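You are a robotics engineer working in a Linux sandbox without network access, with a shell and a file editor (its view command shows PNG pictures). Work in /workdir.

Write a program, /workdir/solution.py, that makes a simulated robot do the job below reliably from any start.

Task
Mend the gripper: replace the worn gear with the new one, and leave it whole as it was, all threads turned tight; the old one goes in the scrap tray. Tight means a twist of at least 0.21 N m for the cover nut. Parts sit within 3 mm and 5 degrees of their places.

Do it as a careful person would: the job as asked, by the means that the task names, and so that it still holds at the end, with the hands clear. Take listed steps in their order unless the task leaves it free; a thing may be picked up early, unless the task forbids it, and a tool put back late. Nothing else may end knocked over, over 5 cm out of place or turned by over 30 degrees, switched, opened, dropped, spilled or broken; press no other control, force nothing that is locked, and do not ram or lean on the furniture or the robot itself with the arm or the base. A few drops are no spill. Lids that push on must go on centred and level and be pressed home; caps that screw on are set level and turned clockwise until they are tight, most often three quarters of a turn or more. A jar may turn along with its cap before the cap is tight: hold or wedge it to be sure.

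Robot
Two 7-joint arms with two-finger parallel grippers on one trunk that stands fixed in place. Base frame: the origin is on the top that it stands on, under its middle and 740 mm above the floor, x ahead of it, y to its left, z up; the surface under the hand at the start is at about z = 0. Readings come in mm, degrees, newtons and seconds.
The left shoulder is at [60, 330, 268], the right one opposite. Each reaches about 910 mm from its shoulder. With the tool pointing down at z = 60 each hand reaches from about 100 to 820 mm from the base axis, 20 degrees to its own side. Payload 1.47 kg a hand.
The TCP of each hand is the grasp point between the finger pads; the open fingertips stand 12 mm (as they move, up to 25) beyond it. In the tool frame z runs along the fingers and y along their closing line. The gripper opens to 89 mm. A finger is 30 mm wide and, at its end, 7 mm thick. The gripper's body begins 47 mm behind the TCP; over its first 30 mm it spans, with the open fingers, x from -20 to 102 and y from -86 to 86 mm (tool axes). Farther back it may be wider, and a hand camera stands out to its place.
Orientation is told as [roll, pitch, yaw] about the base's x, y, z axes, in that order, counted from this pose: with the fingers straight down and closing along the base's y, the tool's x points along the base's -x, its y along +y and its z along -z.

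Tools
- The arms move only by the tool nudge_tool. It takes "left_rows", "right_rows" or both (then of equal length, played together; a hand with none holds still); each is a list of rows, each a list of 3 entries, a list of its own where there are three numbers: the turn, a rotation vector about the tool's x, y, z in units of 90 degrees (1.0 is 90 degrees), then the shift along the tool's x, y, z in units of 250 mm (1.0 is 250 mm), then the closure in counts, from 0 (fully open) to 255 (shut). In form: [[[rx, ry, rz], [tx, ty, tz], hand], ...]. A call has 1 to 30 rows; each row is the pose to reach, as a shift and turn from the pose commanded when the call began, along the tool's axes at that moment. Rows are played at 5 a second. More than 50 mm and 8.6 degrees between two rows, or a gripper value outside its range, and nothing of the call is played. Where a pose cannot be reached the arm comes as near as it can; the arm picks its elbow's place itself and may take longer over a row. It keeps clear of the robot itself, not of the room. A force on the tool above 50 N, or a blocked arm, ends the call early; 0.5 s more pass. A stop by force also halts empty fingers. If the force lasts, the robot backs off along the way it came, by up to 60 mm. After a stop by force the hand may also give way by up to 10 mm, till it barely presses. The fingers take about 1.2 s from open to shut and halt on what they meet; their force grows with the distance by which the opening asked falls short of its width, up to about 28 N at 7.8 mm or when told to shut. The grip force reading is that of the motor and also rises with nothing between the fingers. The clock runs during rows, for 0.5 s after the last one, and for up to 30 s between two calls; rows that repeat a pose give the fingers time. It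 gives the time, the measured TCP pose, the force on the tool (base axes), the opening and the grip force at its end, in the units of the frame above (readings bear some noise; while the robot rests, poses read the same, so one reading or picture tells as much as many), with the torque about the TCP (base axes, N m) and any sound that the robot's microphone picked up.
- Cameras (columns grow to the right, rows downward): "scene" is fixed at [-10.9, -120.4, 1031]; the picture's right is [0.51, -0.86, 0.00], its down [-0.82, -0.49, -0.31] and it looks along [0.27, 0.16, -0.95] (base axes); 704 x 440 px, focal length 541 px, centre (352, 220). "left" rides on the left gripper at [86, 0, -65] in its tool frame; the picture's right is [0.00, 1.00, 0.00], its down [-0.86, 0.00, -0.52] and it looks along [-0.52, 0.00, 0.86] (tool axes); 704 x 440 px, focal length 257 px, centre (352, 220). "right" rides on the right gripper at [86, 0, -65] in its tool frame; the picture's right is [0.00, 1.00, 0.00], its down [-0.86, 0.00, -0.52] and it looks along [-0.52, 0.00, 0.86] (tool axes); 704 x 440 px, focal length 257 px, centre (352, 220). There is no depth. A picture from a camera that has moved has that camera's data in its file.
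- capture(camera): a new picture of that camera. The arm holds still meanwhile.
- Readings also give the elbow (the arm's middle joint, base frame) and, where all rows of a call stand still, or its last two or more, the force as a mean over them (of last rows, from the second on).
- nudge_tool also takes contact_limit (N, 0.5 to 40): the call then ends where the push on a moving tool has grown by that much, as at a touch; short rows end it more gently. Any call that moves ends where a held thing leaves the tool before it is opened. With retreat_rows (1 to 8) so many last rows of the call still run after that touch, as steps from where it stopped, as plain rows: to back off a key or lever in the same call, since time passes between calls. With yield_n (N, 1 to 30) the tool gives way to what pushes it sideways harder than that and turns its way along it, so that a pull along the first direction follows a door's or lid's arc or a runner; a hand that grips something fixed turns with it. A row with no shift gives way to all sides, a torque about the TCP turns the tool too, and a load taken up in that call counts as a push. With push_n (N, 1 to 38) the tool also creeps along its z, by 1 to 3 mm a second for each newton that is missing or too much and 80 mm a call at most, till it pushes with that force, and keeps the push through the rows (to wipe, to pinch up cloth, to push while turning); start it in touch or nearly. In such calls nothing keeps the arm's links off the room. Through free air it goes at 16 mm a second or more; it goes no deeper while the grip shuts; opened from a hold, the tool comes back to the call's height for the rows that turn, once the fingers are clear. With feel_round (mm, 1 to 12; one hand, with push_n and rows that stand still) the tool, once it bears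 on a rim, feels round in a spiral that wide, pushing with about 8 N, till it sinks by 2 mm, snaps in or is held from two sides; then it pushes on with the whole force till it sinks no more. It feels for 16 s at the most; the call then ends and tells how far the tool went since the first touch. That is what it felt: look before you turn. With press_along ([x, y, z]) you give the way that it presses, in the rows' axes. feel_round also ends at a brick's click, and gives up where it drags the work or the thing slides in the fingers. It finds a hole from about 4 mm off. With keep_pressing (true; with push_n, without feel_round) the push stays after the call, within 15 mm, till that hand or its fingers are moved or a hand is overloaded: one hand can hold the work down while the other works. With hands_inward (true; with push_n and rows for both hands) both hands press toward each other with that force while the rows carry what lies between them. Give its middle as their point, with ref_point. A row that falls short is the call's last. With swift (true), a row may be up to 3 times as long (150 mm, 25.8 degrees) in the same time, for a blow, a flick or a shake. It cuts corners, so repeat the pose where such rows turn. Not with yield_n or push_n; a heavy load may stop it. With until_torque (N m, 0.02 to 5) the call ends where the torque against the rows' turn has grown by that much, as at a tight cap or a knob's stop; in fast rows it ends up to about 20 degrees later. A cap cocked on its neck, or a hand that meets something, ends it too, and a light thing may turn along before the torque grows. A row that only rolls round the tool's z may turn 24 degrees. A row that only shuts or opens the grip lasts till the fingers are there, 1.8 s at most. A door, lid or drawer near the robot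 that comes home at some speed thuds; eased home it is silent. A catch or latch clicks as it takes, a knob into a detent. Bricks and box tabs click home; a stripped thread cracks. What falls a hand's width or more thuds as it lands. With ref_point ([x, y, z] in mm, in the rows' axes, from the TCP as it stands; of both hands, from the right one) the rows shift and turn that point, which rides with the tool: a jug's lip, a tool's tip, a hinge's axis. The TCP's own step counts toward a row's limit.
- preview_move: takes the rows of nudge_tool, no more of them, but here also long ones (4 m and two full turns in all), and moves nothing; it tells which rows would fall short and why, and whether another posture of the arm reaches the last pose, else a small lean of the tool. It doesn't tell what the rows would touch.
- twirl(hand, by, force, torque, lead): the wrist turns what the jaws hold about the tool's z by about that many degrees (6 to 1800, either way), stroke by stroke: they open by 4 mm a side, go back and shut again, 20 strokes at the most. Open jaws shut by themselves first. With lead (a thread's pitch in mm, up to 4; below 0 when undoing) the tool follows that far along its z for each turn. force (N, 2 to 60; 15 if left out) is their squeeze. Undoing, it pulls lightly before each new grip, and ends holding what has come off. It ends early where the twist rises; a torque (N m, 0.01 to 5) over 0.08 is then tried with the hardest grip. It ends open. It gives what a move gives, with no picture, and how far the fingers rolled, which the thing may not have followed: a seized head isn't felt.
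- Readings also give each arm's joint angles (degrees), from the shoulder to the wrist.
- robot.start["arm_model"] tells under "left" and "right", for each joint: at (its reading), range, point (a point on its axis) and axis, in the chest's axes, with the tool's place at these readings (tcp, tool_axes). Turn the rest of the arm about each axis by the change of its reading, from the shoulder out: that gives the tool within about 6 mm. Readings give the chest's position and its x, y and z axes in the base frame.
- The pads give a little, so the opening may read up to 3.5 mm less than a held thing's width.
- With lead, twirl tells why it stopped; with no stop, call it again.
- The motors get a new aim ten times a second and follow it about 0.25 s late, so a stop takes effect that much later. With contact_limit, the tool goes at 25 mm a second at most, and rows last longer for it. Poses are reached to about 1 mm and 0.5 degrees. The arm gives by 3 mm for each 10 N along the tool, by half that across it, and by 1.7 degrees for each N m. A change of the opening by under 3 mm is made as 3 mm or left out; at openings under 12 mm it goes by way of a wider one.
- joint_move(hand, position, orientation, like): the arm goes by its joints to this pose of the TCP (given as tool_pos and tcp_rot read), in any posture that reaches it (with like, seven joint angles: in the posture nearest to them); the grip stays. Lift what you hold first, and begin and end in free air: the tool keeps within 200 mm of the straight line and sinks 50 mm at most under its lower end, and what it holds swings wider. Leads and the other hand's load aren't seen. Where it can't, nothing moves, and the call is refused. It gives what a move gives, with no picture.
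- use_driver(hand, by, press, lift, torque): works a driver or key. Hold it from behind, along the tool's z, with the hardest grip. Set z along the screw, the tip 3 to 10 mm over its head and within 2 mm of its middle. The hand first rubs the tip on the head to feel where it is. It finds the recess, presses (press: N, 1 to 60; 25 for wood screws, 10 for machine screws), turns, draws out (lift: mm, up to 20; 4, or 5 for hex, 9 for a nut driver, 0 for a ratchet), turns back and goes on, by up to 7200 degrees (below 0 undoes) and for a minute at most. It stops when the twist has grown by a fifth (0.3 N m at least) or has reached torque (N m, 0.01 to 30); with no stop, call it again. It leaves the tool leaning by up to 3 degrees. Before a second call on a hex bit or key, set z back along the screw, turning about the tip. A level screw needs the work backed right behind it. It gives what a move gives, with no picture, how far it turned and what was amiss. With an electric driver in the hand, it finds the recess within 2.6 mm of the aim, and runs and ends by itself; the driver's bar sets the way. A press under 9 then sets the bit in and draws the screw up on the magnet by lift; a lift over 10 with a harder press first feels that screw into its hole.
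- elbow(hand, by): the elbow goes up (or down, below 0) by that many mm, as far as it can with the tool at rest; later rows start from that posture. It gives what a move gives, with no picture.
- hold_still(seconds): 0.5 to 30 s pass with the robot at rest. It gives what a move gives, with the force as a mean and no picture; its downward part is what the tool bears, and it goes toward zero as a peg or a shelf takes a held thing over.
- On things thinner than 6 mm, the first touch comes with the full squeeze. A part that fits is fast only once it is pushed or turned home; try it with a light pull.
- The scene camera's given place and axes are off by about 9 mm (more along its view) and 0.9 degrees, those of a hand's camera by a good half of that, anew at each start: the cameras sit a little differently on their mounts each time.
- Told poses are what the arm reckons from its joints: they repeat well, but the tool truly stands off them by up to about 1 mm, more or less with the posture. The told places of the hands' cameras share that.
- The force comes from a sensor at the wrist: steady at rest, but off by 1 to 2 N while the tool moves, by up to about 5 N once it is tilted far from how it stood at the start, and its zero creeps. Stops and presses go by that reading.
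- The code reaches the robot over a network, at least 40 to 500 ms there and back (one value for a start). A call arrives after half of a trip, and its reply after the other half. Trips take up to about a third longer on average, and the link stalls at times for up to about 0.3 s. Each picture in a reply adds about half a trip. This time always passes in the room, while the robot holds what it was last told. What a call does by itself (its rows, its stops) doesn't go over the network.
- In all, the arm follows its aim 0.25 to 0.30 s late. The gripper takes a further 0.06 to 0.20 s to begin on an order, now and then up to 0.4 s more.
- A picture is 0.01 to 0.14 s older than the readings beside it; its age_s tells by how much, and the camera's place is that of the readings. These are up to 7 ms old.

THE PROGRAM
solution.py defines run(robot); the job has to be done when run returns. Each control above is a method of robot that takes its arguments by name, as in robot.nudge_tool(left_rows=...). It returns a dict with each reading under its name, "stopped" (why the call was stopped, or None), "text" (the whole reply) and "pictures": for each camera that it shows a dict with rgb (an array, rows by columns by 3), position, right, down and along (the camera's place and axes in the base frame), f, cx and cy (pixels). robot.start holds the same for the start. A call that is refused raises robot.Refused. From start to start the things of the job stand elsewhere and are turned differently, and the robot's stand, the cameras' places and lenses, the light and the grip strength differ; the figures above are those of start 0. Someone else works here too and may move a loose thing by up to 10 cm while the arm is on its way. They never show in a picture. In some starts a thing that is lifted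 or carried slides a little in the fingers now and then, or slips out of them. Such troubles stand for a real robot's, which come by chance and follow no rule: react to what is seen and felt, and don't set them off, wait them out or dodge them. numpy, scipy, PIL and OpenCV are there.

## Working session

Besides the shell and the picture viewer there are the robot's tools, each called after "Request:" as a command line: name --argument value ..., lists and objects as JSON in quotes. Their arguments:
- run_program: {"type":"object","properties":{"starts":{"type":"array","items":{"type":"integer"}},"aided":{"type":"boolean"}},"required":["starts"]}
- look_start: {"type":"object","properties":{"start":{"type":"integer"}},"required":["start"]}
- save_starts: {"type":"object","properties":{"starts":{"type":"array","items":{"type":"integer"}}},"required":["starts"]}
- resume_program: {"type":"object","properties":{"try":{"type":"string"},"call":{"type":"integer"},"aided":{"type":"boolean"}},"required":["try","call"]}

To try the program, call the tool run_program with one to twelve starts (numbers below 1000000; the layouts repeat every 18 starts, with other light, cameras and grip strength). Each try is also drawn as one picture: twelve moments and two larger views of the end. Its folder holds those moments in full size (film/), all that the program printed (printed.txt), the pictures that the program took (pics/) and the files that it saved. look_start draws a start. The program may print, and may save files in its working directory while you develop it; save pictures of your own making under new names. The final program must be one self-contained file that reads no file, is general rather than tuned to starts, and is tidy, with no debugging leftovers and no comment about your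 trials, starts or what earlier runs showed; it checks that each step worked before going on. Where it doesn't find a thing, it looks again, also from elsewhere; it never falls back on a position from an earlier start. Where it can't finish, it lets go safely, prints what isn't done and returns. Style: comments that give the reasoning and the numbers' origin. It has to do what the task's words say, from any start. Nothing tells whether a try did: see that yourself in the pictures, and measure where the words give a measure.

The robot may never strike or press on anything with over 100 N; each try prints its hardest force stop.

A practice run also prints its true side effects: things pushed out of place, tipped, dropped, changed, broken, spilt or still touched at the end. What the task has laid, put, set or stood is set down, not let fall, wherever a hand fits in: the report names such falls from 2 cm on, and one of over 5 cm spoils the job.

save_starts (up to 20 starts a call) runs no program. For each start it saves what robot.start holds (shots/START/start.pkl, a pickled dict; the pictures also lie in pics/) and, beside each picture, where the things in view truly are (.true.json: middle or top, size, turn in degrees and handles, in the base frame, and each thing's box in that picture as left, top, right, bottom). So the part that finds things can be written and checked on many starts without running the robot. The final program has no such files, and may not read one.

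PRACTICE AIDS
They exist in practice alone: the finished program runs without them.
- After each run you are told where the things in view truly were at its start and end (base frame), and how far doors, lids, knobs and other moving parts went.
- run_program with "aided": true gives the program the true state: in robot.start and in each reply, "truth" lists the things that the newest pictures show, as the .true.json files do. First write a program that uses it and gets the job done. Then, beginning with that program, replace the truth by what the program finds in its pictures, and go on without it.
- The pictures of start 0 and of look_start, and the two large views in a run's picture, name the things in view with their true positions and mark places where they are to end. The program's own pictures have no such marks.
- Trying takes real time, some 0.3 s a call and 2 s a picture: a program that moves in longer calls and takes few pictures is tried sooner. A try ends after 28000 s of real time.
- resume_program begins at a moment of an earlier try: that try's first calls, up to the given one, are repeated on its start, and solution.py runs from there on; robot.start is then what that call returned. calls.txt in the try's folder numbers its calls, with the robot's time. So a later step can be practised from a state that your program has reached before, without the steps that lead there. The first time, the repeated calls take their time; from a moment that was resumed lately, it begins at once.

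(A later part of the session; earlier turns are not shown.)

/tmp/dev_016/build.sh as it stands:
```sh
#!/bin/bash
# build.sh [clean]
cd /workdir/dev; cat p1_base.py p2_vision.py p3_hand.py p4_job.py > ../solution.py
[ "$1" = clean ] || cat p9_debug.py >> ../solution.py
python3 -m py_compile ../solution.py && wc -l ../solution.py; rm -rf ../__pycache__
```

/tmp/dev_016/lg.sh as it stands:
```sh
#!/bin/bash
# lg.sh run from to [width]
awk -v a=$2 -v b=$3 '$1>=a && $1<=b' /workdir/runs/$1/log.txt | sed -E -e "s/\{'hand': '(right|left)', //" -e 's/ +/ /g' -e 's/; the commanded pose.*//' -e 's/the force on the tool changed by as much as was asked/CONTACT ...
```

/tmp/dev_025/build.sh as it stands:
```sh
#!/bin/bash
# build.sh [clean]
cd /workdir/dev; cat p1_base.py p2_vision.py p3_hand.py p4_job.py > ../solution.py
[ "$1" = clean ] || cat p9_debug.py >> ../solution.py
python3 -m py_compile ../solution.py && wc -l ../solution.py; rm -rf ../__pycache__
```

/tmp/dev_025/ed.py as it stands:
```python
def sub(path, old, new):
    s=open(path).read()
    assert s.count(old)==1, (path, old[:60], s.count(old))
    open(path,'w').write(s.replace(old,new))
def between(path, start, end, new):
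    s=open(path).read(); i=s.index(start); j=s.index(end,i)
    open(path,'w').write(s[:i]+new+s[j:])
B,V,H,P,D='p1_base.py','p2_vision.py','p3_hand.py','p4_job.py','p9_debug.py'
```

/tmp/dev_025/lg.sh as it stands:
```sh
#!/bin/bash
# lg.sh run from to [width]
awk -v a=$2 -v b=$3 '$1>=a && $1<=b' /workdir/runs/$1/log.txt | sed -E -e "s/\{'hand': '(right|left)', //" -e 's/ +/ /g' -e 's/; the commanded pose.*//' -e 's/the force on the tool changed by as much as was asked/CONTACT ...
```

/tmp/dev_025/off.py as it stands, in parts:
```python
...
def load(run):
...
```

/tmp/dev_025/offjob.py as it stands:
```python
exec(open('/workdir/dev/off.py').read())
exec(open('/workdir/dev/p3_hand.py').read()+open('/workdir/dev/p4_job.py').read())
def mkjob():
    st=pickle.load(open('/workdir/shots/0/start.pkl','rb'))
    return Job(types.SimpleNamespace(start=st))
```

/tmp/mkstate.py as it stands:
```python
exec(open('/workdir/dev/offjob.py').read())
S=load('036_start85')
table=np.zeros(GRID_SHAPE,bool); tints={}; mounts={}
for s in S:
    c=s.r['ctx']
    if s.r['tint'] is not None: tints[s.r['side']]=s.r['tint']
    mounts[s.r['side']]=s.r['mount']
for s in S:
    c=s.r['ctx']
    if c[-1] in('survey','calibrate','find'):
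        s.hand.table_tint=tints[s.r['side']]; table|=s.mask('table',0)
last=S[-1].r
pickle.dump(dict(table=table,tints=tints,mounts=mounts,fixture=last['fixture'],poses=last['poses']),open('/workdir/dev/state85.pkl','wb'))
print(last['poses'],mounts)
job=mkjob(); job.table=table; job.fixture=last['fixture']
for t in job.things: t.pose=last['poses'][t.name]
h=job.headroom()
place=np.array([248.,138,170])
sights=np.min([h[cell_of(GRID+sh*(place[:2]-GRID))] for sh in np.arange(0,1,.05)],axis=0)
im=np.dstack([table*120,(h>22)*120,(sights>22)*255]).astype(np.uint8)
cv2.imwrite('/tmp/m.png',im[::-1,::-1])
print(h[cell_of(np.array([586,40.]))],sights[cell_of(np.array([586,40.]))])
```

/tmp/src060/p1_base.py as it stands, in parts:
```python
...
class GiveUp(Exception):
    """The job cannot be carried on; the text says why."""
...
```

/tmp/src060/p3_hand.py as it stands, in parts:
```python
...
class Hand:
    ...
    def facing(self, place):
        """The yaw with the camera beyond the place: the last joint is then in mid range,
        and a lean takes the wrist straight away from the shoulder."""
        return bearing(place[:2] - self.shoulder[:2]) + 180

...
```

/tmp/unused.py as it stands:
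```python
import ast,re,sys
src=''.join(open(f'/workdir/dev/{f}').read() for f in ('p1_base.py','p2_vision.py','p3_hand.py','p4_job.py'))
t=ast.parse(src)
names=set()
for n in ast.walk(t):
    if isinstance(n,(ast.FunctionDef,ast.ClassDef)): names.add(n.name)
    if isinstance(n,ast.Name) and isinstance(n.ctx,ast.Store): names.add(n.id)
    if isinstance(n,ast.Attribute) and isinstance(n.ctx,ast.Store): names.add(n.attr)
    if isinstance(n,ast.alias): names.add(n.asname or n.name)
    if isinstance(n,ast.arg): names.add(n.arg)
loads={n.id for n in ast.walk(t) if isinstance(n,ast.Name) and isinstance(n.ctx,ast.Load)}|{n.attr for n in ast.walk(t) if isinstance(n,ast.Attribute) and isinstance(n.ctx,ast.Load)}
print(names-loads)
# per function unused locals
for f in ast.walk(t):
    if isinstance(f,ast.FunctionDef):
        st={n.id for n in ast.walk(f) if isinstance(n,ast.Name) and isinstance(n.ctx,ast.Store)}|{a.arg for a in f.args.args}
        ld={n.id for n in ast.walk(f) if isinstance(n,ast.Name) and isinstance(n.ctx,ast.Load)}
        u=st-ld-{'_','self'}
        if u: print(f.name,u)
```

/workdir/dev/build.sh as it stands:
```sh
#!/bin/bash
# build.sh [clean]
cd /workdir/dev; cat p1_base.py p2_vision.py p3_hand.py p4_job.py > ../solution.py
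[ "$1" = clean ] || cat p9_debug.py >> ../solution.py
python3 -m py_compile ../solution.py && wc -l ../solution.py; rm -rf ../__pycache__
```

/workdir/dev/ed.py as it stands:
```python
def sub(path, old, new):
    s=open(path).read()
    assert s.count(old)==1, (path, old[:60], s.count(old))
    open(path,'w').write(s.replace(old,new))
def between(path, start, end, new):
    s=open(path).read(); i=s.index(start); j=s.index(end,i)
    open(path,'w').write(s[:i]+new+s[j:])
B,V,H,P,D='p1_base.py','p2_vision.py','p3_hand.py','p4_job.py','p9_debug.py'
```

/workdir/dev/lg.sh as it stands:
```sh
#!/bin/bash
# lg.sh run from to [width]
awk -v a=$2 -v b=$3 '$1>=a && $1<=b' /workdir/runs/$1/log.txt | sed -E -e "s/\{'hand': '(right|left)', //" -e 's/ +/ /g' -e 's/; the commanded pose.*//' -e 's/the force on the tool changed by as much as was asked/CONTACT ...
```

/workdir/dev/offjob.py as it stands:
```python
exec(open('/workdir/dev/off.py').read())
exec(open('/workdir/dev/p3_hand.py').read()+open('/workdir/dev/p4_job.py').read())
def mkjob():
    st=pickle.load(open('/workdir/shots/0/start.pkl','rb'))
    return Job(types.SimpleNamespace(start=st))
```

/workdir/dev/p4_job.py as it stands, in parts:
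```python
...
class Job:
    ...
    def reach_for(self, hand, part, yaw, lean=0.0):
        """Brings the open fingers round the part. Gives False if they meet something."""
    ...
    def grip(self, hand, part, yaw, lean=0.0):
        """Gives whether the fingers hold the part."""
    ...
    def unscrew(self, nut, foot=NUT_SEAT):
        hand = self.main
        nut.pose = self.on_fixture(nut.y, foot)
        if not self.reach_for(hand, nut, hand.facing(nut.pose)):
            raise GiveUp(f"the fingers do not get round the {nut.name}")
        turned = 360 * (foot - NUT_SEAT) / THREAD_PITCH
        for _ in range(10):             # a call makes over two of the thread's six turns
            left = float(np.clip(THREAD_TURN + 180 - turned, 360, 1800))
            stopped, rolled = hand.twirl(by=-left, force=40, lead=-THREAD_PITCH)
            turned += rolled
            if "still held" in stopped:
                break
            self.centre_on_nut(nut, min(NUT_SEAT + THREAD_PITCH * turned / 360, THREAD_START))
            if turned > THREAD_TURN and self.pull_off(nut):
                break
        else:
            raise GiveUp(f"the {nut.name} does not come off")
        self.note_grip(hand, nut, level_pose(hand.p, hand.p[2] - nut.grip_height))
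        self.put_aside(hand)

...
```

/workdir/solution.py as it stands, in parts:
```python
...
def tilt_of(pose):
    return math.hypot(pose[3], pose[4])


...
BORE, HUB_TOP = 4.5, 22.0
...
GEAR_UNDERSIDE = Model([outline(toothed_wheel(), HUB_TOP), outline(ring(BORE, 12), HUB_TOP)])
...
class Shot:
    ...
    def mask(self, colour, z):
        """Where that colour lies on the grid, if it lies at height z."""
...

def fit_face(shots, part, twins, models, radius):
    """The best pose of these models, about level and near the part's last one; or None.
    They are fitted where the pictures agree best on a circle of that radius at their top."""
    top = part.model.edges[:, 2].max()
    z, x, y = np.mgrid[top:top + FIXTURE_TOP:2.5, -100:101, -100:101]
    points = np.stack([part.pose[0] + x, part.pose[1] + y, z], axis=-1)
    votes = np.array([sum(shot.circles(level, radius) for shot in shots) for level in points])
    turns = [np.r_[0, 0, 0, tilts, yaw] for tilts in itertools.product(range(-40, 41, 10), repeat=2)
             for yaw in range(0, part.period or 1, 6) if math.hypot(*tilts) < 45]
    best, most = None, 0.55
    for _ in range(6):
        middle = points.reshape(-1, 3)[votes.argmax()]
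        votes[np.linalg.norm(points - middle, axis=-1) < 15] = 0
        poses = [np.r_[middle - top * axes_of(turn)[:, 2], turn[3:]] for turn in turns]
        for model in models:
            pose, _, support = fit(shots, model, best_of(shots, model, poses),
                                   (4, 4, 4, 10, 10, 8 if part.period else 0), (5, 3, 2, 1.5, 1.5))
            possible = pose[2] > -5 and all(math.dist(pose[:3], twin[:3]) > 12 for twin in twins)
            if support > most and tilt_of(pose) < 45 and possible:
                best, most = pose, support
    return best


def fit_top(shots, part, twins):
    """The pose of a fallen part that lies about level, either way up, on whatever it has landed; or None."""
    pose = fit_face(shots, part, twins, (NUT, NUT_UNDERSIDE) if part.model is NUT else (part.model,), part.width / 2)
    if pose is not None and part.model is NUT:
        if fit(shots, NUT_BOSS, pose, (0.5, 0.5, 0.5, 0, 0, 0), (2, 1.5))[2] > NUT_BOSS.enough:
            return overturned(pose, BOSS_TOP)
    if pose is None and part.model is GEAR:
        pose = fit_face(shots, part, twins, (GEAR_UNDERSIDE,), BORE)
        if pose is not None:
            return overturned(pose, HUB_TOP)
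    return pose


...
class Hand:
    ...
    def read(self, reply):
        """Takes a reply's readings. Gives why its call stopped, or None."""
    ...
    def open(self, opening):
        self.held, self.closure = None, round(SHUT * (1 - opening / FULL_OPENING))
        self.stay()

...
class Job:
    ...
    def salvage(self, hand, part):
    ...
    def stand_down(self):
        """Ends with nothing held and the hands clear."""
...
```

```bash
cd /workdir/dev; python3 - <<'EOF'
exec(open('ed.py').read())
sub(V,'''def fit_face(shots, part, twins, models, radius):
    """The best pose of these models, about level and near the part's last one; or None.
''','''def fit_face(shots, part, twins, models, radius, steepest=45):
    """The best pose of these models, up to that tilt and near the part's last one; or None.
''')
sub(V,"itertools.product(range(-40, 41, 10), repeat=2)","itertools.product(range(-60, 61, 10), repeat=2)")
sub(V,"if math.hypot(*tilts) < 45]","if math.hypot(*tilts) < steepest]")
sub(V,"tilt_of(pose) < 45 and possible","tilt_of(pose) < steepest and possible")
sub(V,"(GEAR_UNDERSIDE,), BORE)","(GEAR_UNDERSIDE,), BORE, 65)       # on hub and rim it leans by 58")
sub(V,"The pose of a fallen part that lies about level, either way up, on whatever it has landed; or None.","The pose of a fallen part that shows its top or underside, on whatever it has landed; or None.")
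EOF
./build.sh clean; awk 'length>120' ../solution.py; python3 /tmp/unused.py; diff /tmp/good_060.py ../solution.py
```

```text
1505 ../solution.py
{'run', '_'}
402,403c402,403
< def fit_face(shots, part, twins, models, radius):
<     """The best pose of these models, about level and near the part's last one; or None.
---
> def fit_face(shots, part, twins, models, radius, steepest=45):
>     """The best pose of these models, up to that tilt and near the part's last one; or None.
409,410c409,410
<     turns = [np.r_[0, 0, 0, tilts, yaw] for tilts in itertools.product(range(-40, 41, 10), repeat=2)
<              for yaw in range(0, part.period or 1, 6) if math.hypot(*tilts) < 45]
---
>     turns = [np.r_[0, 0, 0, tilts, yaw] for tilts in itertools.product(range(-60, 61, 10), repeat=2)
>              for yaw in range(0, part.period or 1, 6) if math.hypot(*tilts) < steepest]
420c420
<             if support > most and tilt_of(pose) < 45 and possible:
---
>             if support > most and tilt_of(pose) < steepest and possible:
426c426
<     """The pose of a fallen part that lies about level, either way up, on whatever it has landed; or None."""
---
>     """The pose of a fallen part that shows its top or underside, on whatever it has landed; or None."""
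432c432
<         pose = fit_face(shots, part, twins, (GEAR_UNDERSIDE,), BORE)
---
>         pose = fit_face(shots, part, twins, (GEAR_UNDERSIDE,), BORE, 65)       # on hub and rim it leans by 58
772c772,773
<         to the side and clears loose parts; the wrist, 75 mm thick to any side, is 180 mm off."""
---
>         to the side and clears loose parts; the wrist, 75 mm thick to any side, is 180 mm off, and
>         the forearm joins it 50 mm nearer to the shoulder."""
779c780,782
<             fingers, body, wrist = (cell_of(GRID + outward @ rot_z(turn)[:2, :2] * side) for side in (35, 70, 180))
---
>             across = outward @ rot_z(turn)[:2, :2]
>             fingers, body, wrist, forearm = (cell_of(GRID + side * across - back * outward)
>                                              for side, back in ((35, 0), (70, 0), (180, 0), (180, 50)))
782c785
<                             body_room[wrist] - 75], axis=0)
---
>                             body_room[wrist] - 75, body_room[forearm] - 75], axis=0)
810c813
<         usable = hand.reaches(GRID) & (GRID[..., 0] > POST_CLEARANCE) & (self.headroom() > HAND_RADIUS + 10)
---
>         usable = hand.reaches(GRID) & (GRID[..., 0] > POST_CLEARANCE) & (self.body_room(hand) > HAND_RADIUS + 10)
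999,1001c1002,1004
<     def hunt(self, hand, part):
<         """The pose of a part that has fallen near its last one. Its height and tilt are not
<         known, so it takes three pictures; a second round from higher up sees farther."""
---
>     def search(self, hand, part, z):
>         """The pose of a fallen part, sought round its last one from height z; or None.
>         Its height and tilt are not known, so this takes three pictures."""
1004,1024c1007,1039
<         for z in (170, 290):
<             place, shots = self.lookout(hand, part.pose, z), []
<             for turn in (-70, 0, 70):
<                 self.approach(hand, place, hand.facing(place) + turn)
<                 shots.append(Shot(hand))
<             pose = fit_top(shots, part, twins)
<             if pose is None and part.model.discs:
<                 # Its colour also shows on its twins, on the fixture, on the arms' feet and in the
<                 # leaflet's pictures, which seem to lie on the table behind it.
<                 others, headroom = [np.linalg.norm(GRID - twin[:2], axis=2) for twin in twins], self.headroom()
<                 others += [np.linalg.norm(GRID - each.shoulder[:2], axis=2) - 90 for each in self.hands]
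<                 sights = [headroom[cell_of(GRID + share * (place[:2] - GRID))] for share in np.arange(0, 1, 0.05)]
<                 clearance = np.min([self.from_fixture(GRID) + 20, *sights, *others], axis=0)
<                 pose = fit_body(shots, part, clearance > 22)
<             if pose is None:            # it may have skidded farther than those two search
<                 pose = next((seen for shot in shots if (seen := self.spot(shot, part)) is not None), None)
<             if pose is not None:
<                 if part.oblong:         # keep track of which end is which
<                     pose[5] = part.pose[5] + wrap(pose[5] - part.pose[5], 180)
<                 return pose
<         if self.from_fixture(part.pose) == 0:       # back in its dark place it hardly shows: touch has to tell
---
>         place, shots = self.lookout(hand, part.pose, z), []
>         for turn in (-70, 0, 70):
>             self.approach(hand, place, hand.facing(place) + turn)
>             shots.append(Shot(hand))
>         pose = fit_top(shots, part, twins)
>         if pose is None and part.model.discs:
>             # Its colour also shows on its twins, on the fixture, on the arms' feet and in the
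>             # leaflet's pictures, which seem to lie on the table behind it.
>             others, headroom = [np.linalg.norm(GRID - twin[:2], axis=2) for twin in twins], self.headroom()
>             others += [np.linalg.norm(GRID - each.shoulder[:2], axis=2) - 90 for each in self.hands]
>             sights = [headroom[cell_of(GRID + share * (place[:2] - GRID))] for share in np.arange(0, 1, 0.05)]
>             clearance = np.min([self.from_fixture(GRID) + 20, *sights, *others], axis=0)
>             pose = fit_body(shots, part, clearance > 22)
>         if pose is None:                # it may have skidded farther than those two search
>             pose = next((seen for shot in shots if (seen := self.spot(shot, part)) is not None), None)
>         if pose is not None and part.oblong:            # keep track of which end is which
>             pose[5] = part.pose[5] + wrap(pose[5] - part.pose[5], 180)
>         return pose
> 
>     def hunt(self, hand, part):
>         """The pose of a part that has fallen. What is sighted far off is measured poorly and may
>         be a look-alike, so it is followed up. A second round from higher up sees farther."""
>         last = part.pose
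>         for heights in ((170, 170, 170), (290, 170, 170)):
>             part.pose = last
>             for z in heights:
>                 pose = self.search(hand, part, z)
>                 if pose is None:
>                     break
>                 if apart(pose, part.pose) < 70:
>                     return pose
>                 part.pose = pose
>         if self.from_fixture(last) == 0:        # back in its dark place it hardly shows: touch has to tell
1186,1188c1201
<             expected, part.pose = part.pose, self.hunt(hand, part)
<             if apart(part.pose, expected) > 70:         # too far off to be measured well
<                 continue
---
>             part.pose = self.hunt(hand, part)
1220a1234,1235
>         failures = sum(apart(middle, where) < 10 for where, _ in self.obstructed)
>         yaw += (0, 35, -35, 70, -70)[failures % 5]      # a finger may have met a stud or a jaw
```

```bash
cd /workdir/dev; python3 - <<'EOF'
exec(open('ed.py').read())
sub(P,'''        if not self.reach_for(hand, nut, hand.facing(nut.pose)):
            raise GiveUp(f"the fingers do not get round the {nut.name}")
''','''        if not self.grip(hand, nut, hand.facing(nut.pose)):
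            raise GiveUp(f"the fingers get no hold of the {nut.name} on its stud")
''')
EOF
cat exp_res.py mkstate.py; grep -n "reach_for" p4_job.py; sed -n 186,190p ../runs/061_start67/calls.txt; sed -n 207,212p ../runs/061_start64/calls.txt
```

```text
# ---- experiment: carry on from a recorded slip
def _run(robot):
    now = robot.start
    no = 126 if now["right_tool_pos"][0] > 330 else 132
    st = pickle.load(open(f"/workdir/dev/state{no}.pkl", "rb"))
    robot.start = pickle.load(open(f"/workdir/shots/{no}/start.pkl", "rb"))
    job = Job(robot)
    job.helper, job.main = job.hands
    for h in job.hands:
        h.read(now); h.aim_p, h.aim_R = h.p, h.R
        h.mount, h.table_tint = st["mounts"][h.side], st["tints"][h.side]
    job.table, job.fixture, job.first_phase = st["table"], st["fixture"], 0.0
    for t in job.things: t.pose = st["poses"][t.name]
    hand, part = job.main, job.nuts[1] if no == 126 else job.worn
    if no == 126: job.cover.pose, job.worn.pose = job.home(job.cover), job.home(job.worn)
    hand.closure = SHUT
    job.note_grip(hand, part, level_pose(hand.p, hand.p[2] - part.grip_height))
    try:
        job.retrieve(hand)
        print(part.name, part.pose)
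    except GiveUp as e: print("Stopped", e)
    job.stand_down()
exec(open('/workdir/dev/offclean.py').read())
st=int(sys.argv[1])
S,last=load_clean(f'049_start{st}',f'050_start{st}')
job=mkjob()
for n,s in S.items():
    if n<50: job.table|=s.mask('table',0)
rec=pickle.load(open(f'/workdir/runs/050_start{st}/rec.pkl','rb'))
r=[r for r in rec if r['side']=='right' and 'scrap_worn_gear' in r['ctx']][0]
print(r['poses'])
pickle.dump(dict(table=job.table,fixture=r['fixture'],mounts={k:v['mount'] for k,v in last.items()},tints={k:v['tint'] for k,v in last.items()},poses=r['poses']),open(f'/workdir/dev/state{st}.pkl','wb'))
442:    def reach_for(self, hand, part, yaw, lean=0.0):
458:        if self.reach_for(hand, part, yaw, lean):
186 976.7 s nudge_tool
187 977.8 s nudge_tool
188 979.8 s nudge_tool
189 981.4 s nudge_tool
190 984.2 s nudge_tool
207 844.8 s nudge_tool
208 847.0 s nudge_tool
209 848.3 s nudge_tool
210 849.9 s nudge_tool
211 851.4 s nudge_tool
212 853.1 s nudge_tool
```

Request:
save_starts --starts '[49,64,67]'

```text
shots/49: start.pkl, pics/000_scene.true.json, pics/000_right.true.json, pics/000_left.true.json
shots/64: start.pkl, pics/000_scene.true.json, pics/000_right.true.json, pics/000_left.true.json
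shots/67: start.pkl, pics/000_scene.true.json, pics/000_right.true.json, pics/000_left.true.json
```

```bash
cd /workdir/dev; cat > mkstate2.py <<'EOF'
exec(open('/workdir/dev/offjob.py').read())
for no,n in ((64,215),(67,191),(49,66)):
    S=load(f'061_start{no}'); job=mkjob(); mounts={}; tints={}
    for s in S:
        if s.r['n']>n: break
        r=s.r; mounts[r['side']]=r['mount']; tints[r['side']]=r['tint']
        if not {'hunt','mesh_phase','sits_home','sits_in_hand','lies_in_tray'}&set(r['ctx']): job.table|=s.mask('table',0)
    print(no,r['poses'])
    pickle.dump(dict(table=job.table,fixture=r['fixture'],mounts=mounts,tints=tints,poses=r['poses']),open(f'/workdir/dev/state{no}.pkl','wb'))
EOF
python3 mkstate2.py; cat > exp_res2.py <<'EOF'
# ---- experiment: carry on from a recorded drop
def _run(robot):
    now = robot.start
    no = 64 if now["right_tool_pos"][0] > 255 else 67 if now["right_tool_pos"][1] > 140 else 49
    st = pickle.load(open(f"/workdir/dev/state{no}.pkl", "rb"))
    robot.start = pickle.load(open(f"/workdir/shots/{no}/start.pkl", "rb"))
    job = Job(robot)
    job.helper, job.main = job.hands
    for h in job.hands:
        h.read(now); h.aim_p, h.aim_R = h.p, h.R
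        h.mount, h.table_tint = st["mounts"][h.side], st["tints"][h.side]
    job.table, job.fixture, job.first_phase = st["table"], st["fixture"], 0.0
    for t in job.things: t.pose = st["poses"][t.name]
    part = job.nuts[0] if no == 49 else job.new
    try:
        job.salvage(job.main, part)
        print(part.name, part.pose)
    except GiveUp as e: print("Stopped", e)
    job.stand_down()
EOF
./build.sh; cat exp_res2.py >> ../solution.py; grep -E "^ *(61|211) " ../runs/061_start49/log.txt ../runs/061_start64/log.txt | grep nudge | cut -c1-150
```

```text
64 {'scrap tray': array([ 235.88, -258.85,    0.  ,    0.  ,    0.  ,  180.21]), 'cover': array([195.93, -69.99,   0.  ,   0.  ,   0.  ,   0.04]), 'worn gear': array([ 234.26, -259.66,    0.  ,    0.  ,    0.  ,    0.  ]), 'new gear': array([264.52, 150.92,   0.  ,   0.  ,   0.  ,   0.  ]), 'first nut': array([276.11, -20.29,   0.  ,   0.  ,   0.  , -86.  ]), 'second nut': array([ 268.13,  242.44,    0.  ,    0.  ,    0.  , -162.7 ])}
67 {'scrap tray': array([ 184.54, -209.53,    0.  ,    0.  ,    0.  ,    0.15]), 'cover': array([293.95, -34.07,   0.  ,   0.  ,   0.  , -90.02]), 'worn gear': array([ 184.49, -215.16,    0.  ,    0.  ,    0.  ,    0.  ]), 'new gear': array([224.67, 169.87,  83.6 ,  -0.48,   0.18,  89.94]), 'first nut': array([228.38,  46.45,   0.  ,   0.  ,   0.  ,   0.  ]), 'second nut': array([185.65,  -2.22,   0.  ,   0.  ,   0.  ,  -4.6 ])}
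49 {'scrap tray': array([ 185.25, -200.83,    0.  ,    0.  ,    0.  ,   -0.35]), 'cover': array([225.69, 170.07,  50.  ,   0.  ,   0.  ,  -0.21]), 'worn gear': array([225.69, 170.07,  39.  ,   0.  ,   0.  ,  -0.21]), 'new gear': array([224.46,  29.48,   0.  ,   0.  ,   0.  ,  -5.99]), 'first nut': array([253.54,  55.37,  83.5 ,  -0.07,  -0.07, -32.9 ]), 'second nut': array([225.93, 232.07,  55.  ,   0.  ,   0.  ,  -0.21])}
1582 ../solution.py
../runs/061_start49/log.txt:  61  308.5        . nudge r 2r  p [253.9, 55.5, 114.9] [-0.1, -0.2, 46.5] w 42.1 g 0.0 F [0.0, -0.3, -0.3] Tz -0.01 e 554
../runs/061_start64/log.txt:  61  311.4          . nudge r 2r  p [276.2, -20.4, 29.3] [-0.3, 0.0, -4.7] w 47.2 g 0.0 F [0.0, -0.1, 0.2] Tz 0.01 e 539 
../runs/061_start64/log.txt: 211  851.4            . nudge r 4r  p [264.7, 151.1, 115.4] [0.0, -0.1, -112.9] w 53.5 g 0.1 F [0.1, 0.4, 0.3] Tz 0.0 e 4
```

Request:
resume_program --try "061_start64" --call 211 --aided true

```text
start 64: the program ran to its end; ended at 1145 s after 109 calls; force stops 0; side effects: none; picture: runs/063_start64/film.png
truly, at the start (base frame, mm): short jaw middle [216.0, 102.0, 46.0], turned -90.0 degrees; long jaw middle [237.0, 137.0, 46.0], turned -90.0 degrees; new gear middle [365.0, 341.0, 11.0], turned 43.0 degrees; gripper cover middle [275.0, 120.0, 60.0], turned -90.0 degrees; cover nut middle [275.0, 182.0, 63.0], turned -90.0 degrees; cover nut middle [275.0, 58.0, 63.0], turned -90.0 degrees; grip scrap top [235.0, -260.0, 4.0], turned -90.0 degrees; gripper leaflet middle [548.0, 56.0, 133.0], turned -85.0 degrees
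truly, at the end (base frame, mm): short jaw middle [216.0, 102.0, 46.0], turned -90.0 degrees; long jaw middle [237.0, 138.0, 46.0], turned -90.0 degrees; new gear middle [298.0, -104.0, 11.0], turned -60.0 degrees; gripper cover middle [196.0, -70.0, 11.0], turned -90.0 degrees; cover nut middle [268.0, 241.0, 8.0], turned -44.0 degrees; cover nut middle [277.0, -20.0, 8.0], turned -27.0 degrees; worn gear middle [237.0, -259.0, 15.0], turned 58.0 degrees; grip scrap top [236.0, -259.0, 4.0], turned -90.0 degrees; scrap tray middle [236.0, -259.0, 15.0], turned -90.0 degrees; gripper leaflet middle [548.0, 56.0, 133.0], turned -85.0 degrees
new gear [ 297.94 -104.19    0.      0.      0.     -0.04]
calls 109 t 1145.4
```

Request:
resume_program --try "061_start67" --call 187 --aided true

```text
start 67: the program ran to its end; ended at 1214 s after 83 calls; force stops 0; side effects: none; picture: runs/064_start67/film.png
truly, at the start (base frame, mm): short jaw middle [166.0, 153.0, 46.0], turned -90.0 degrees; long jaw middle [186.0, 187.0, 46.0], turned -90.0 degrees; new gear middle [218.0, 417.0, 11.0], turned 174.0 degrees; gripper cover middle [225.0, 170.0, 60.0], turned -90.0 degrees; cover nut middle [225.0, 232.0, 63.0], turned -90.0 degrees; cover nut middle [225.0, 108.0, 63.0], turned -90.0 degrees; grip scrap top [185.0, -210.0, 4.0], turned -90.0 degrees; gripper leaflet middle [440.0, 273.0, 133.0], turned -81.0 degrees
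truly, at the end (base frame, mm): short jaw middle [166.0, 153.0, 46.0], turned -90.0 degrees; long jaw middle [186.0, 187.0, 46.0], turned -90.0 degrees; new gear middle [298.0, -140.0, 11.0], turned -67.0 degrees; gripper cover middle [294.0, -34.0, 11.0], turned 180.0 degrees; cover nut middle [186.0, -2.0, 8.0], turned -16.0 degrees; cover nut middle [228.0, 46.0, 8.0], turned 37.0 degrees; worn gear middle [189.0, -211.0, 15.0], turned -120.0 degrees; grip scrap top [185.0, -210.0, 4.0], turned -90.0 degrees; scrap tray middle [185.0, -210.0, 15.0], turned -90.0 degrees; gripper leaflet middle [442.0, 273.0, 133.0], turned -81.0 degrees
The new gear has slipped out of the fingers.
new gear [ 298.26 -139.45    0.      0.      0.     22.94]
calls 83 t 1214.4
```

Request:
resume_program --try "061_start49" --call 61 --aided true

```text
start 49: the program ran to its end; ended at 360 s after 22 calls; force stops 0; side effects: none; picture: runs/065_start49/film.png
truly, at the start (base frame, mm): short jaw middle [166.0, 152.0, 46.0], turned -90.0 degrees; long jaw middle [187.0, 187.0, 46.0], turned -90.0 degrees; gripper cover middle [225.0, 170.0, 60.0], turned -90.0 degrees; cover nut middle [225.0, 232.0, 63.0], turned -90.0 degrees; cover nut middle [225.0, 108.0, 63.0], turned -90.0 degrees; grip scrap top [185.0, -210.0, 4.0], turned -90.0 degrees; gripper leaflet middle [440.0, 273.0, 133.0], turned -81.0 degrees
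truly, at the end (base frame, mm): short jaw middle [166.0, 152.0, 46.0], turned -90.0 degrees; long jaw middle [187.0, 187.0, 46.0], turned -90.0 degrees; new gear middle [195.0, -111.0, 11.0], turned 148.0 degrees; gripper cover middle [225.0, 170.0, 60.0], turned -90.0 degrees; cover nut middle [225.0, 232.0, 63.0], turned -90.0 degrees; cover nut middle [241.0, 81.0, 21.0], turned 71.0 degrees; grip scrap top [185.0, -210.0, 4.0], turned -90.0 degrees; gripper leaflet middle [440.0, 273.0, 133.0], turned -81.0 degrees; scrap tray middle [185.0, -210.0, 15.0], turned -90.0 degrees
Stopped the first nut is not to be found
calls 22 t 359.8
```

```bash
cd /workdir; dev/lg.sh 063_start64 0 200 150 | grep -E "fit_top|fit_body|< grip|swing_spot \(\[" ; dev/lg.sh 064_start67 0 200 150 | grep -E "fit_top|fit_body|< grip|swing_spot \(\["; dev/build.sh clean; python3 /tmp/unused.py; awk 'length>120' solution.py | wc -l; md5sum solution.py
```

```text
 8 864.9 fit_top [ 273.88 151.22 62.68 28.63 -157.73 0. ]
 13 882.4 < grip False
 22 900.0 fit_top [ 273.85 151.04 62.56 30.98 -157.77 0. ]
 28 920.8 < grip False
 37 939.4 fit_top [ 273.23 151.46 62.55 43.64 -156.75 0. ]
 44 966.5 < grip False
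 52 981.4 fit_top [ 273.25 151.27 62. 48.49 -155.07 0. ]
 58 1002.9 < grip False
 67 1021.8 fit_top [ 272.72 151.94 62.75 68.75 -149.73 0. ]
 72 1046.4 < grip True
 72 1046.4 < swing_spot ([ 294. -100. 0. 0. 0. 0.],314.48)
 88 1086.7 fit_top None
 88 1086.7 fit_body [294.73 -97.25 19.49 -93.46 -78.42 0. ]
 92 1105.6 < grip True
 92 1105.6 < swing_spot ([ 294. -100. 0. 0. 0. 0.],314.48)
 107 1138.6 fit_top [ 297.94 -104.19 1.15 0.06 -0.74 -0.04]
 8 991.6 fit_top [237.75 140.93 58.36 119.95 54.97 0. ]
 14 1017.4 < grip False
 22 1031.8 fit_top [237.8 141. 58.54 118.94 57.14 0. ]
 28 1055.2 < grip False
 36 1067.9 fit_top [238.09 140.98 58.28 119.29 55.86 0. ]
 41 1093.5 < grip True
 41 1093.5 < swing_spot ([ 294. -134. 0. 0. 0. 0.],309.94)
 54 1118.3 fit_top None
 54 1118.3 fit_body [109.27 -28.75 19.49 93.46 78.42 0. ]
 60 1140.8 fit_top None
 60 1140.8 fit_body [108.75 -29.27 19.49 78.42 93.46 0. ]
 65 1167.4 < grip True
 65 1167.4 < swing_spot ([ 294. -134. 0. 0. 0. 0.],309.94)
 81 1207.2 fit_top [ 298.26 -139.45 0.66 0.73 -0.98 22.94]
1505 ../solution.py
{'run', '_'}
0
e54e57a562e98f103ece1c00070bf885  solution.py
```

Request:
run_program --starts '[146,147,148,149,150,151,152,153,154,155,156,157]'

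```text
start 146: the program ran to its end; ended at 1144 s after 216 calls; force stops 0; side effects: none; picture: runs/066_start146/film.png
truly, at the start (base frame, mm): short jaw middle [216.0, 102.0, 46.0], turned -90.0 degrees; long jaw middle [237.0, 137.0, 46.0], turned -90.0 degrees; new gear middle [285.0, 369.0, 11.0], turned 107.0 degrees; gripper cover middle [275.0, 120.0, 60.0], turned -90.0 degrees; cover nut middle [275.0, 182.0, 63.0], turned -90.0 degrees; cover nut middle [275.0, 58.0, 63.0], turned -90.0 degrees; grip scrap top [235.0, -260.0, 4.0], turned -90.0 degrees; gripper leaflet middle [512.0, 87.0, 133.0], turned -88.0 degrees
truly, at the end (base frame, mm): short jaw middle [216.0, 102.0, 46.0], turned -90.0 degrees; long jaw middle [237.0, 137.0, 46.0], turned -90.0 degrees; new gear middle [275.0, 120.0, 50.0], turned 119.0 degrees; gripper cover middle [275.0, 120.0, 60.0], turned -90.0 degrees; cover nut middle [275.0, 182.0, 62.0], turned 102.0 degrees; cover nut middle [275.0, 58.0, 62.0], turned -171.0 degrees; worn gear middle [238.0, -260.0, 15.0], turned -130.0 degrees; grip scrap top [235.0, -260.0, 4.0], turned -90.0 degrees; gripper leaflet middle [512.0, 87.0, 133.0], turned -88.0 degrees

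start 147: the program ran to its end; ended at 1097 s after 209 calls; force stops 0; side effects: none; picture: runs/066_start147/film.png
truly, at the start (base frame, mm): short jaw middle [216.0, 103.0, 46.0], turned -90.0 degrees; long jaw middle [236.0, 137.0, 46.0], turned -90.0 degrees; new gear middle [361.0, 267.0, 11.0], turned -174.0 degrees; gripper cover middle [275.0, 120.0, 60.0], turned -90.0 degrees; cover nut middle [275.0, 182.0, 63.0], turned -90.0 degrees; cover nut middle [275.0, 58.0, 63.0], turned -90.0 degrees; grip scrap top [235.0, -260.0, 4.0], turned -90.0 degrees; gripper leaflet middle [558.0, 19.0, 133.0], turned -88.0 degrees
truly, at the end (base frame, mm): short jaw middle [216.0, 103.0, 46.0], turned -90.0 degrees; long jaw middle [236.0, 137.0, 46.0], turned -90.0 degrees; new gear middle [275.0, 120.0, 50.0], turned -150.0 degrees; gripper cover middle [274.0, 120.0, 60.0], turned -90.0 degrees; cover nut middle [275.0, 182.0, 62.0], turned -30.0 degrees; cover nut middle [275.0, 58.0, 62.0], turned -45.0 degrees; worn gear middle [237.0, -260.0, 15.0], turned -131.0 degrees; grip scrap top [235.0, -260.0, 4.0], turned -90.0 degrees; gripper leaflet middle [558.0, 19.0, 133.0], turned -88.0 degrees

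start 148: the program ran to its end; ended at 1203 s after 225 calls; force stops 0; side effects: none; picture: runs/066_start148/film.png
truly, at the start (base frame, mm): short jaw middle [216.0, 103.0, 46.0], turned -90.0 degrees; long jaw middle [236.0, 137.0, 46.0], turned -90.0 degrees; new gear middle [322.0, 532.0, 11.0], turned -122.0 degrees; gripper cover middle [275.0, 120.0, 60.0], turned -90.0 degrees; cover nut middle [275.0, 182.0, 63.0], turned -90.0 degrees; cover nut middle [275.0, 58.0, 63.0], turned -90.0 degrees; grip scrap top [235.0, -260.0, 4.0], turned -90.0 degrees; gripper leaflet middle [527.0, 45.0, 133.0], turned -92.0 degrees
truly, at the end (base frame, mm): short jaw middle [216.0, 103.0, 46.0], turned -90.0 degrees; long jaw middle [237.0, 138.0, 46.0], turned -90.0 degrees; new gear middle [275.0, 120.0, 50.0], turned -89.0 degrees; gripper cover middle [275.0, 120.0, 60.0], turned -90.0 degrees; cover nut middle [275.0, 182.0, 62.0], turned -55.0 degrees; cover nut middle [275.0, 58.0, 62.0], turned -60.0 degrees; worn gear middle [239.0, -258.0, 15.0], turned -131.0 degrees; grip scrap top [236.0, -260.0, 4.0], turned -90.0 degrees; gripper leaflet middle [527.0, 45.0, 133.0], turned -92.0 degrees

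start 149: the program ran to its end; ended at 1077 s after 203 calls; force stops 0; side effects: none; picture: runs/066_start149/film.png
truly, at the start (base frame, mm): short jaw middle [216.0, 103.0, 46.0], turned -90.0 degrees; long jaw middle [236.0, 137.0, 46.0], turned -90.0 degrees; new gear middle [332.0, 354.0, 11.0], turned 125.0 degrees; gripper cover middle [275.0, 120.0, 60.0], turned -90.0 degrees; cover nut middle [275.0, 182.0, 63.0], turned -90.0 degrees; cover nut middle [275.0, 58.0, 63.0], turned -90.0 degrees; grip scrap top [235.0, -260.0, 4.0], turned -90.0 degrees; gripper leaflet middle [551.0, 1.0, 133.0], turned -93.0 degrees
truly, at the end (base frame, mm): short jaw middle [216.0, 103.0, 46.0], turned -90.0 degrees; long jaw middle [236.0, 137.0, 46.0], turned -90.0 degrees; new gear middle [275.0, 120.0, 50.0], turned 179.0 degrees; gripper cover middle [275.0, 119.0, 60.0], turned -90.0 degrees; cover nut middle [275.0, 182.0, 62.0], turned -179.0 degrees; cover nut middle [275.0, 58.0, 62.0], turned -48.0 degrees; worn gear middle [239.0, -258.0, 15.0], turned -131.0 degrees; grip scrap top [235.0, -260.0, 4.0], turned -90.0 degrees; gripper leaflet middle [551.0, 1.0, 133.0], turned -93.0 degrees

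start 150: the program ran to its end; ended at 1063 s after 205 calls; force stops 0; side effects: none; picture: runs/066_start150/film.png
truly, at the start (base frame, mm): short jaw middle [216.0, 102.0, 46.0], turned -90.0 degrees; long jaw middle [237.0, 137.0, 46.0], turned -90.0 degrees; new gear middle [265.0, 478.0, 11.0], turned -93.0 degrees; gripper cover middle [275.0, 120.0, 60.0], turned -90.0 degrees; cover nut middle [275.0, 182.0, 63.0], turned -90.0 degrees; cover nut middle [275.0, 58.0, 63.0], turned -90.0 degrees; grip scrap top [235.0, -260.0, 4.0], turned -90.0 degrees; gripper leaflet middle [513.0, 62.0, 133.0], turned -81.0 degrees
truly, at the end (base frame, mm): short jaw middle [216.0, 102.0, 46.0], turned -90.0 degrees; long jaw middle [237.0, 137.0, 46.0], turned -90.0 degrees; new gear middle [275.0, 120.0, 50.0], turned -31.0 degrees; gripper cover middle [275.0, 120.0, 60.0], turned -90.0 degrees; cover nut middle [275.0, 182.0, 62.0], turned -165.0 degrees; cover nut middle [275.0, 58.0, 62.0], turned -49.0 degrees; worn gear middle [236.0, -260.0, 15.0], turned -122.0 degrees; grip scrap top [235.0, -260.0, 4.0], turned -90.0 degrees; gripper leaflet middle [513.0, 62.0, 133.0], turned -81.0 degrees

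start 151: the program ran to its end; ended at 1155 s after 220 calls; force stops 0; side effects: none; picture: runs/066_start151/film.png
truly, at the start (base frame, mm): short jaw middle [216.0, 102.0, 46.0], turned -90.0 degrees; long jaw middle [237.0, 137.0, 46.0], turned -90.0 degrees; new gear middle [244.0, 457.0, 11.0], turned -163.0 degrees; gripper cover middle [275.0, 120.0, 60.0], turned -90.0 degrees; cover nut middle [275.0, 182.0, 63.0], turned -90.0 degrees; cover nut middle [275.0, 58.0, 63.0], turned -90.0 degrees; gripper leaflet middle [512.0, -12.0, 133.0], turned -101.0 degrees
truly, at the end (base frame, mm): short jaw middle [216.0, 102.0, 46.0], turned -90.0 degrees; long jaw middle [237.0, 137.0, 46.0], turned -90.0 degrees; new gear middle [275.0, 120.0, 50.0], turned 179.0 degrees; gripper cover middle [275.0, 120.0, 60.0], turned -90.0 degrees; cover nut middle [275.0, 182.0, 62.0], turned 84.0 degrees; cover nut middle [275.0, 58.0, 62.0], turned 87.0 degrees; worn gear middle [236.0, -259.0, 15.0], turned -131.0 degrees; grip scrap top [235.0, -260.0, 4.0], turned -90.0 degrees; gripper leaflet middle [512.0, -12.0, 133.0], turned -101.0 degrees

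start 152: the program ran to its end; ended at 1046 s after 195 calls; force stops 0; side effects: none; picture: runs/066_start152/film.png
truly, at the start (base frame, mm): short jaw middle [216.0, 102.0, 46.0], turned -90.0 degrees; long jaw middle [237.0, 137.0, 46.0], turned -90.0 degrees; new gear middle [272.0, 245.0, 11.0], turned -80.0 degrees; gripper cover middle [275.0, 120.0, 60.0], turned -90.0 degrees; cover nut middle [275.0, 182.0, 63.0], turned -90.0 degrees; cover nut middle [275.0, 58.0, 63.0], turned -90.0 degrees; grip scrap top [235.0, -260.0, 4.0], turned -90.0 degrees; gripper leaflet middle [510.0, 209.0, 133.0], turned -76.0 degrees; scrap tray middle [235.0, -260.0, 15.0], turned -90.0 degrees
truly, at the end (base frame, mm): short jaw middle [216.0, 103.0, 46.0], turned -89.0 degrees; long jaw middle [237.0, 137.0, 46.0], turned -90.0 degrees; new gear middle [275.0, 119.0, 50.0], turned 27.0 degrees; gripper cover middle [275.0, 120.0, 60.0], turned -90.0 degrees; cover nut middle [275.0, 182.0, 62.0], turned 35.0 degrees; cover nut middle [275.0, 58.0, 62.0], turned 174.0 degrees; worn gear middle [239.0, -258.0, 15.0], turned -130.0 degrees; grip scrap top [235.0, -260.0, 4.0], turned -90.0 degrees; gripper leaflet middle [510.0, 209.0, 133.0], turned -76.0 degrees

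start 153: the program ran to its end; ended at 1079 s after 209 calls; force stops 0; side effects: none; picture: runs/066_start153/film.png
truly, at the start (base frame, mm): short jaw middle [316.0, 102.0, 46.0], turned -90.0 degrees; long jaw middle [337.0, 137.0, 46.0], turned -90.0 degrees; new gear middle [256.0, 338.0, 11.0], turned 20.0 degrees; gripper cover middle [375.0, 120.0, 60.0], turned -90.0 degrees; cover nut middle [375.0, 182.0, 63.0], turned -90.0 degrees; cover nut middle [375.0, 58.0, 63.0], turned -90.0 degrees; grip scrap top [335.0, -260.0, 4.0], turned -90.0 degrees; gripper leaflet middle [604.0, 234.0, 133.0], turned -74.0 degrees; scrap tray middle [335.0, -260.0, 15.0], turned -90.0 degrees
truly, at the end (base frame, mm): short jaw middle [316.0, 102.0, 46.0], turned -90.0 degrees; long jaw middle [337.0, 137.0, 46.0], turned -90.0 degrees; new gear middle [375.0, 120.0, 50.0], turned -1.0 degrees; gripper cover middle [375.0, 120.0, 60.0], turned -90.0 degrees; cover nut middle [375.0, 182.0, 62.0], turned 83.0 degrees; cover nut middle [375.0, 58.0, 62.0], turned -37.0 degrees; gripper leaflet middle [604.0, 234.0, 133.0], turned -74.0 degrees

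start 154: the program ran to its end; ended at 1140 s after 219 calls; force stops 0; side effects: none; picture: runs/066_start154/film.png
truly, at the start (base frame, mm): short jaw middle [216.0, 102.0, 46.0], turned -90.0 degrees; long jaw middle [237.0, 137.0, 46.0], turned -90.0 degrees; new gear middle [365.0, 341.0, 11.0], turned 43.0 degrees; gripper cover middle [275.0, 120.0, 60.0], turned -90.0 degrees; cover nut middle [275.0, 182.0, 63.0], turned -90.0 degrees; cover nut middle [275.0, 58.0, 63.0], turned -90.0 degrees; grip scrap top [235.0, -260.0, 4.0], turned -90.0 degrees; gripper leaflet middle [548.0, 56.0, 133.0], turned -85.0 degrees; scrap tray middle [235.0, -260.0, 15.0], turned -90.0 degrees
truly, at the end (base frame, mm): short jaw middle [216.0, 102.0, 46.0], turned -90.0 degrees; long jaw middle [237.0, 137.0, 46.0], turned -90.0 degrees; new gear middle [275.0, 120.0, 50.0], turned 90.0 degrees; gripper cover middle [275.0, 120.0, 60.0], turned -90.0 degrees; cover nut middle [275.0, 182.0, 62.0], turned -82.0 degrees; cover nut middle [275.0, 58.0, 62.0], turned -50.0 degrees; worn gear middle [237.0, -260.0, 15.0], turned -131.0 degrees; grip scrap top [235.0, -260.0, 4.0], turned -90.0 degrees; gripper leaflet middle [548.0, 56.0, 133.0], turned -85.0 degrees

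start 155: the program ran to its end; ended at 1505 s after 243 calls; force stops 0; side effects: none; picture: runs/066_start155/film.png
truly, at the start (base frame, mm): short jaw middle [316.0, 103.0, 46.0], turned -90.0 degrees; long jaw middle [336.0, 137.0, 46.0], turned -90.0 degrees; new gear middle [201.0, 129.0, 11.0], turned 149.0 degrees; gripper cover middle [375.0, 120.0, 60.0], turned -90.0 degrees; cover nut middle [375.0, 182.0, 63.0], turned -90.0 degrees; cover nut middle [375.0, 58.0, 63.0], turned -90.0 degrees; grip scrap top [335.0, -260.0, 4.0], turned -90.0 degrees; gripper leaflet middle [612.0, 53.0, 133.0], turned -94.0 degrees; scrap tray middle [335.0, -260.0, 15.0], turned -90.0 degrees
truly, at the end (base frame, mm): short jaw middle [316.0, 103.0, 46.0], turned -90.0 degrees; long jaw middle [337.0, 137.0, 46.0], turned -90.0 degrees; new gear middle [375.0, 120.0, 50.0], turned 117.0 degrees; gripper cover middle [375.0, 121.0, 60.0], turned -90.0 degrees; cover nut middle [375.0, 182.0, 62.0], turned -72.0 degrees; cover nut middle [375.0, 58.0, 62.0], turned 58.0 degrees; worn gear middle [335.0, -260.0, 15.0], turned -130.0 degrees; grip scrap top [335.0, -260.0, 4.0], turned -90.0 degrees; gripper leaflet middle [612.0, 53.0, 133.0], turned -94.0 degrees
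The first nut has slipped out of the fingers.

start 156: the program ran to its end; ended at 1172 s after 236 calls; force stops 0; side effects: none; picture: runs/066_start156/film.png
truly, at the start (base frame, mm): short jaw middle [316.0, 102.0, 46.0], turned -90.0 degrees; long jaw middle [337.0, 137.0, 46.0], turned -90.0 degrees; new gear middle [397.0, 278.0, 11.0], turned 144.0 degrees; gripper cover middle [375.0, 120.0, 60.0], turned -90.0 degrees; cover nut middle [375.0, 182.0, 63.0], turned -90.0 degrees; cover nut middle [375.0, 58.0, 63.0], turned -90.0 degrees; grip scrap top [335.0, -260.0, 4.0], turned -90.0 degrees; gripper leaflet middle [590.0, 6.0, 133.0], turned -110.0 degrees; scrap tray middle [335.0, -260.0, 15.0], turned -90.0 degrees
truly, at the end (base frame, mm): short jaw middle [316.0, 102.0, 46.0], turned -90.0 degrees; long jaw middle [337.0, 137.0, 46.0], turned -90.0 degrees; new gear middle [375.0, 120.0, 50.0], turned 150.0 degrees; gripper cover middle [375.0, 120.0, 60.0], turned -90.0 degrees; cover nut middle [375.0, 182.0, 62.0], turned 56.0 degrees; cover nut middle [375.0, 58.0, 62.0], turned 118.0 degrees; gripper leaflet middle [590.0, 6.0, 133.0], turned -110.0 degrees
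The worn gear has slipped out of the fingers.

start 157: the program ran to its end; ended at 1387 s after 317 calls; force stops 0; side effects: none; picture: runs/066_start157/film.png
truly, at the start (base frame, mm): short jaw middle [166.0, 153.0, 46.0], turned -90.0 degrees; long jaw middle [186.0, 187.0, 46.0], turned -90.0 degrees; new gear middle [218.0, 417.0, 11.0], turned 174.0 degrees; gripper cover middle [225.0, 170.0, 60.0], turned -90.0 degrees; cover nut middle [225.0, 232.0, 63.0], turned -90.0 degrees; cover nut middle [225.0, 108.0, 63.0], turned -90.0 degrees; grip scrap top [185.0, -210.0, 4.0], turned -90.0 degrees; gripper leaflet middle [440.0, 273.0, 133.0], turned -81.0 degrees
truly, at the end (base frame, mm): short jaw middle [166.0, 153.0, 46.0], turned -90.0 degrees; long jaw middle [186.0, 187.0, 46.0], turned -90.0 degrees; new gear middle [225.0, 170.0, 50.0], turned 60.0 degrees; gripper cover middle [225.0, 170.0, 60.0], turned -90.0 degrees; cover nut middle [225.0, 232.0, 62.0], turned 42.0 degrees; cover nut middle [225.0, 108.0, 62.0], turned 11.0 degrees; worn gear middle [187.0, -213.0, 15.0], turned -113.0 degrees; grip scrap top [185.0, -209.0, 4.0], turned -90.0 degrees; gripper leaflet middle [440.0, 273.0, 133.0], turned -81.0 degrees
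```

```bash
cd /workdir/runs; cp ../solution.py /tmp/good_066.py; python3 - <<'EOF'
import cv2,glob,numpy as np
rows=[]
for d in ('066_start153','066_start156'):
    fs=sorted(glob.glob(f'{d}/pics/*.png')); sc=[]
    for f in fs:
        i=cv2.imread(f).astype(float)+6
        red=(i[...,2]>2.5*i[...,1])&(i[...,2]>2.2*i[...,0])&(i[...,2]>35)
        if red.sum()>6000: sc.append(f)
    keep=sc[-4:]; print(d,[k.split('/')[-1] for k in keep])
    ims=[cv2.resize(cv2.imread(f),(440,275)) for f in keep]; ims+=[np.zeros_like(ims[0])]*(4-len(ims))
    rows.append(np.hstack(ims))
cv2.imwrite('/tmp/tray.png',np.vstack(rows))
EOF
for s in 155 157; do echo $s; grep -E "twirl" 066_start$s/calls.txt | awk '{printf "%s@%d ",$1,$2}'; echo; grep capture 066_start$s/calls.txt | awk '{printf "%s ",$1}'; echo; done
```

```text
066_start153 ['023_right.png', '126_right.png', '134_right.png', '135_right.png']
066_start156 ['147_right.png', '155_right.png', '164_right.png', '165_right.png']
155
28@115 30@188 33@236 40@283 61@398 64@474 67@519 159@767 161@837 163@858 165@878 167@901 169@933 171@955 173@979 175@1002 177@1023 197@1118 200@1190 203@1210 205@1220 207@1234 209@1256 211@1277 213@1298 215@1312 217@1333 219@1346 221@1368 223@1382 225@1404 227@1426 229@1449 231@1462 233@1476 235@1494 
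5 6 9 11 13 16 18 20 23 52 54 56 91 93 101 102 105 107 114 123 126 129 136 145 147 154 183 185 192 241 
157
54@195 56@269 59@314 70@413 72@491 74@582 274@1050 276@1121 278@1141 280@1159 301@1261 304@1334 307@1355 309@1374 
7 8 11 13 15 18 20 22 25 30 32 34 36 102 110 111 113 125 134 142 143 145 157 166 174 175 177 189 197 206 207 210 212 220 222 229 238 241 243 250 259 261 269 286 288 296 315 
```

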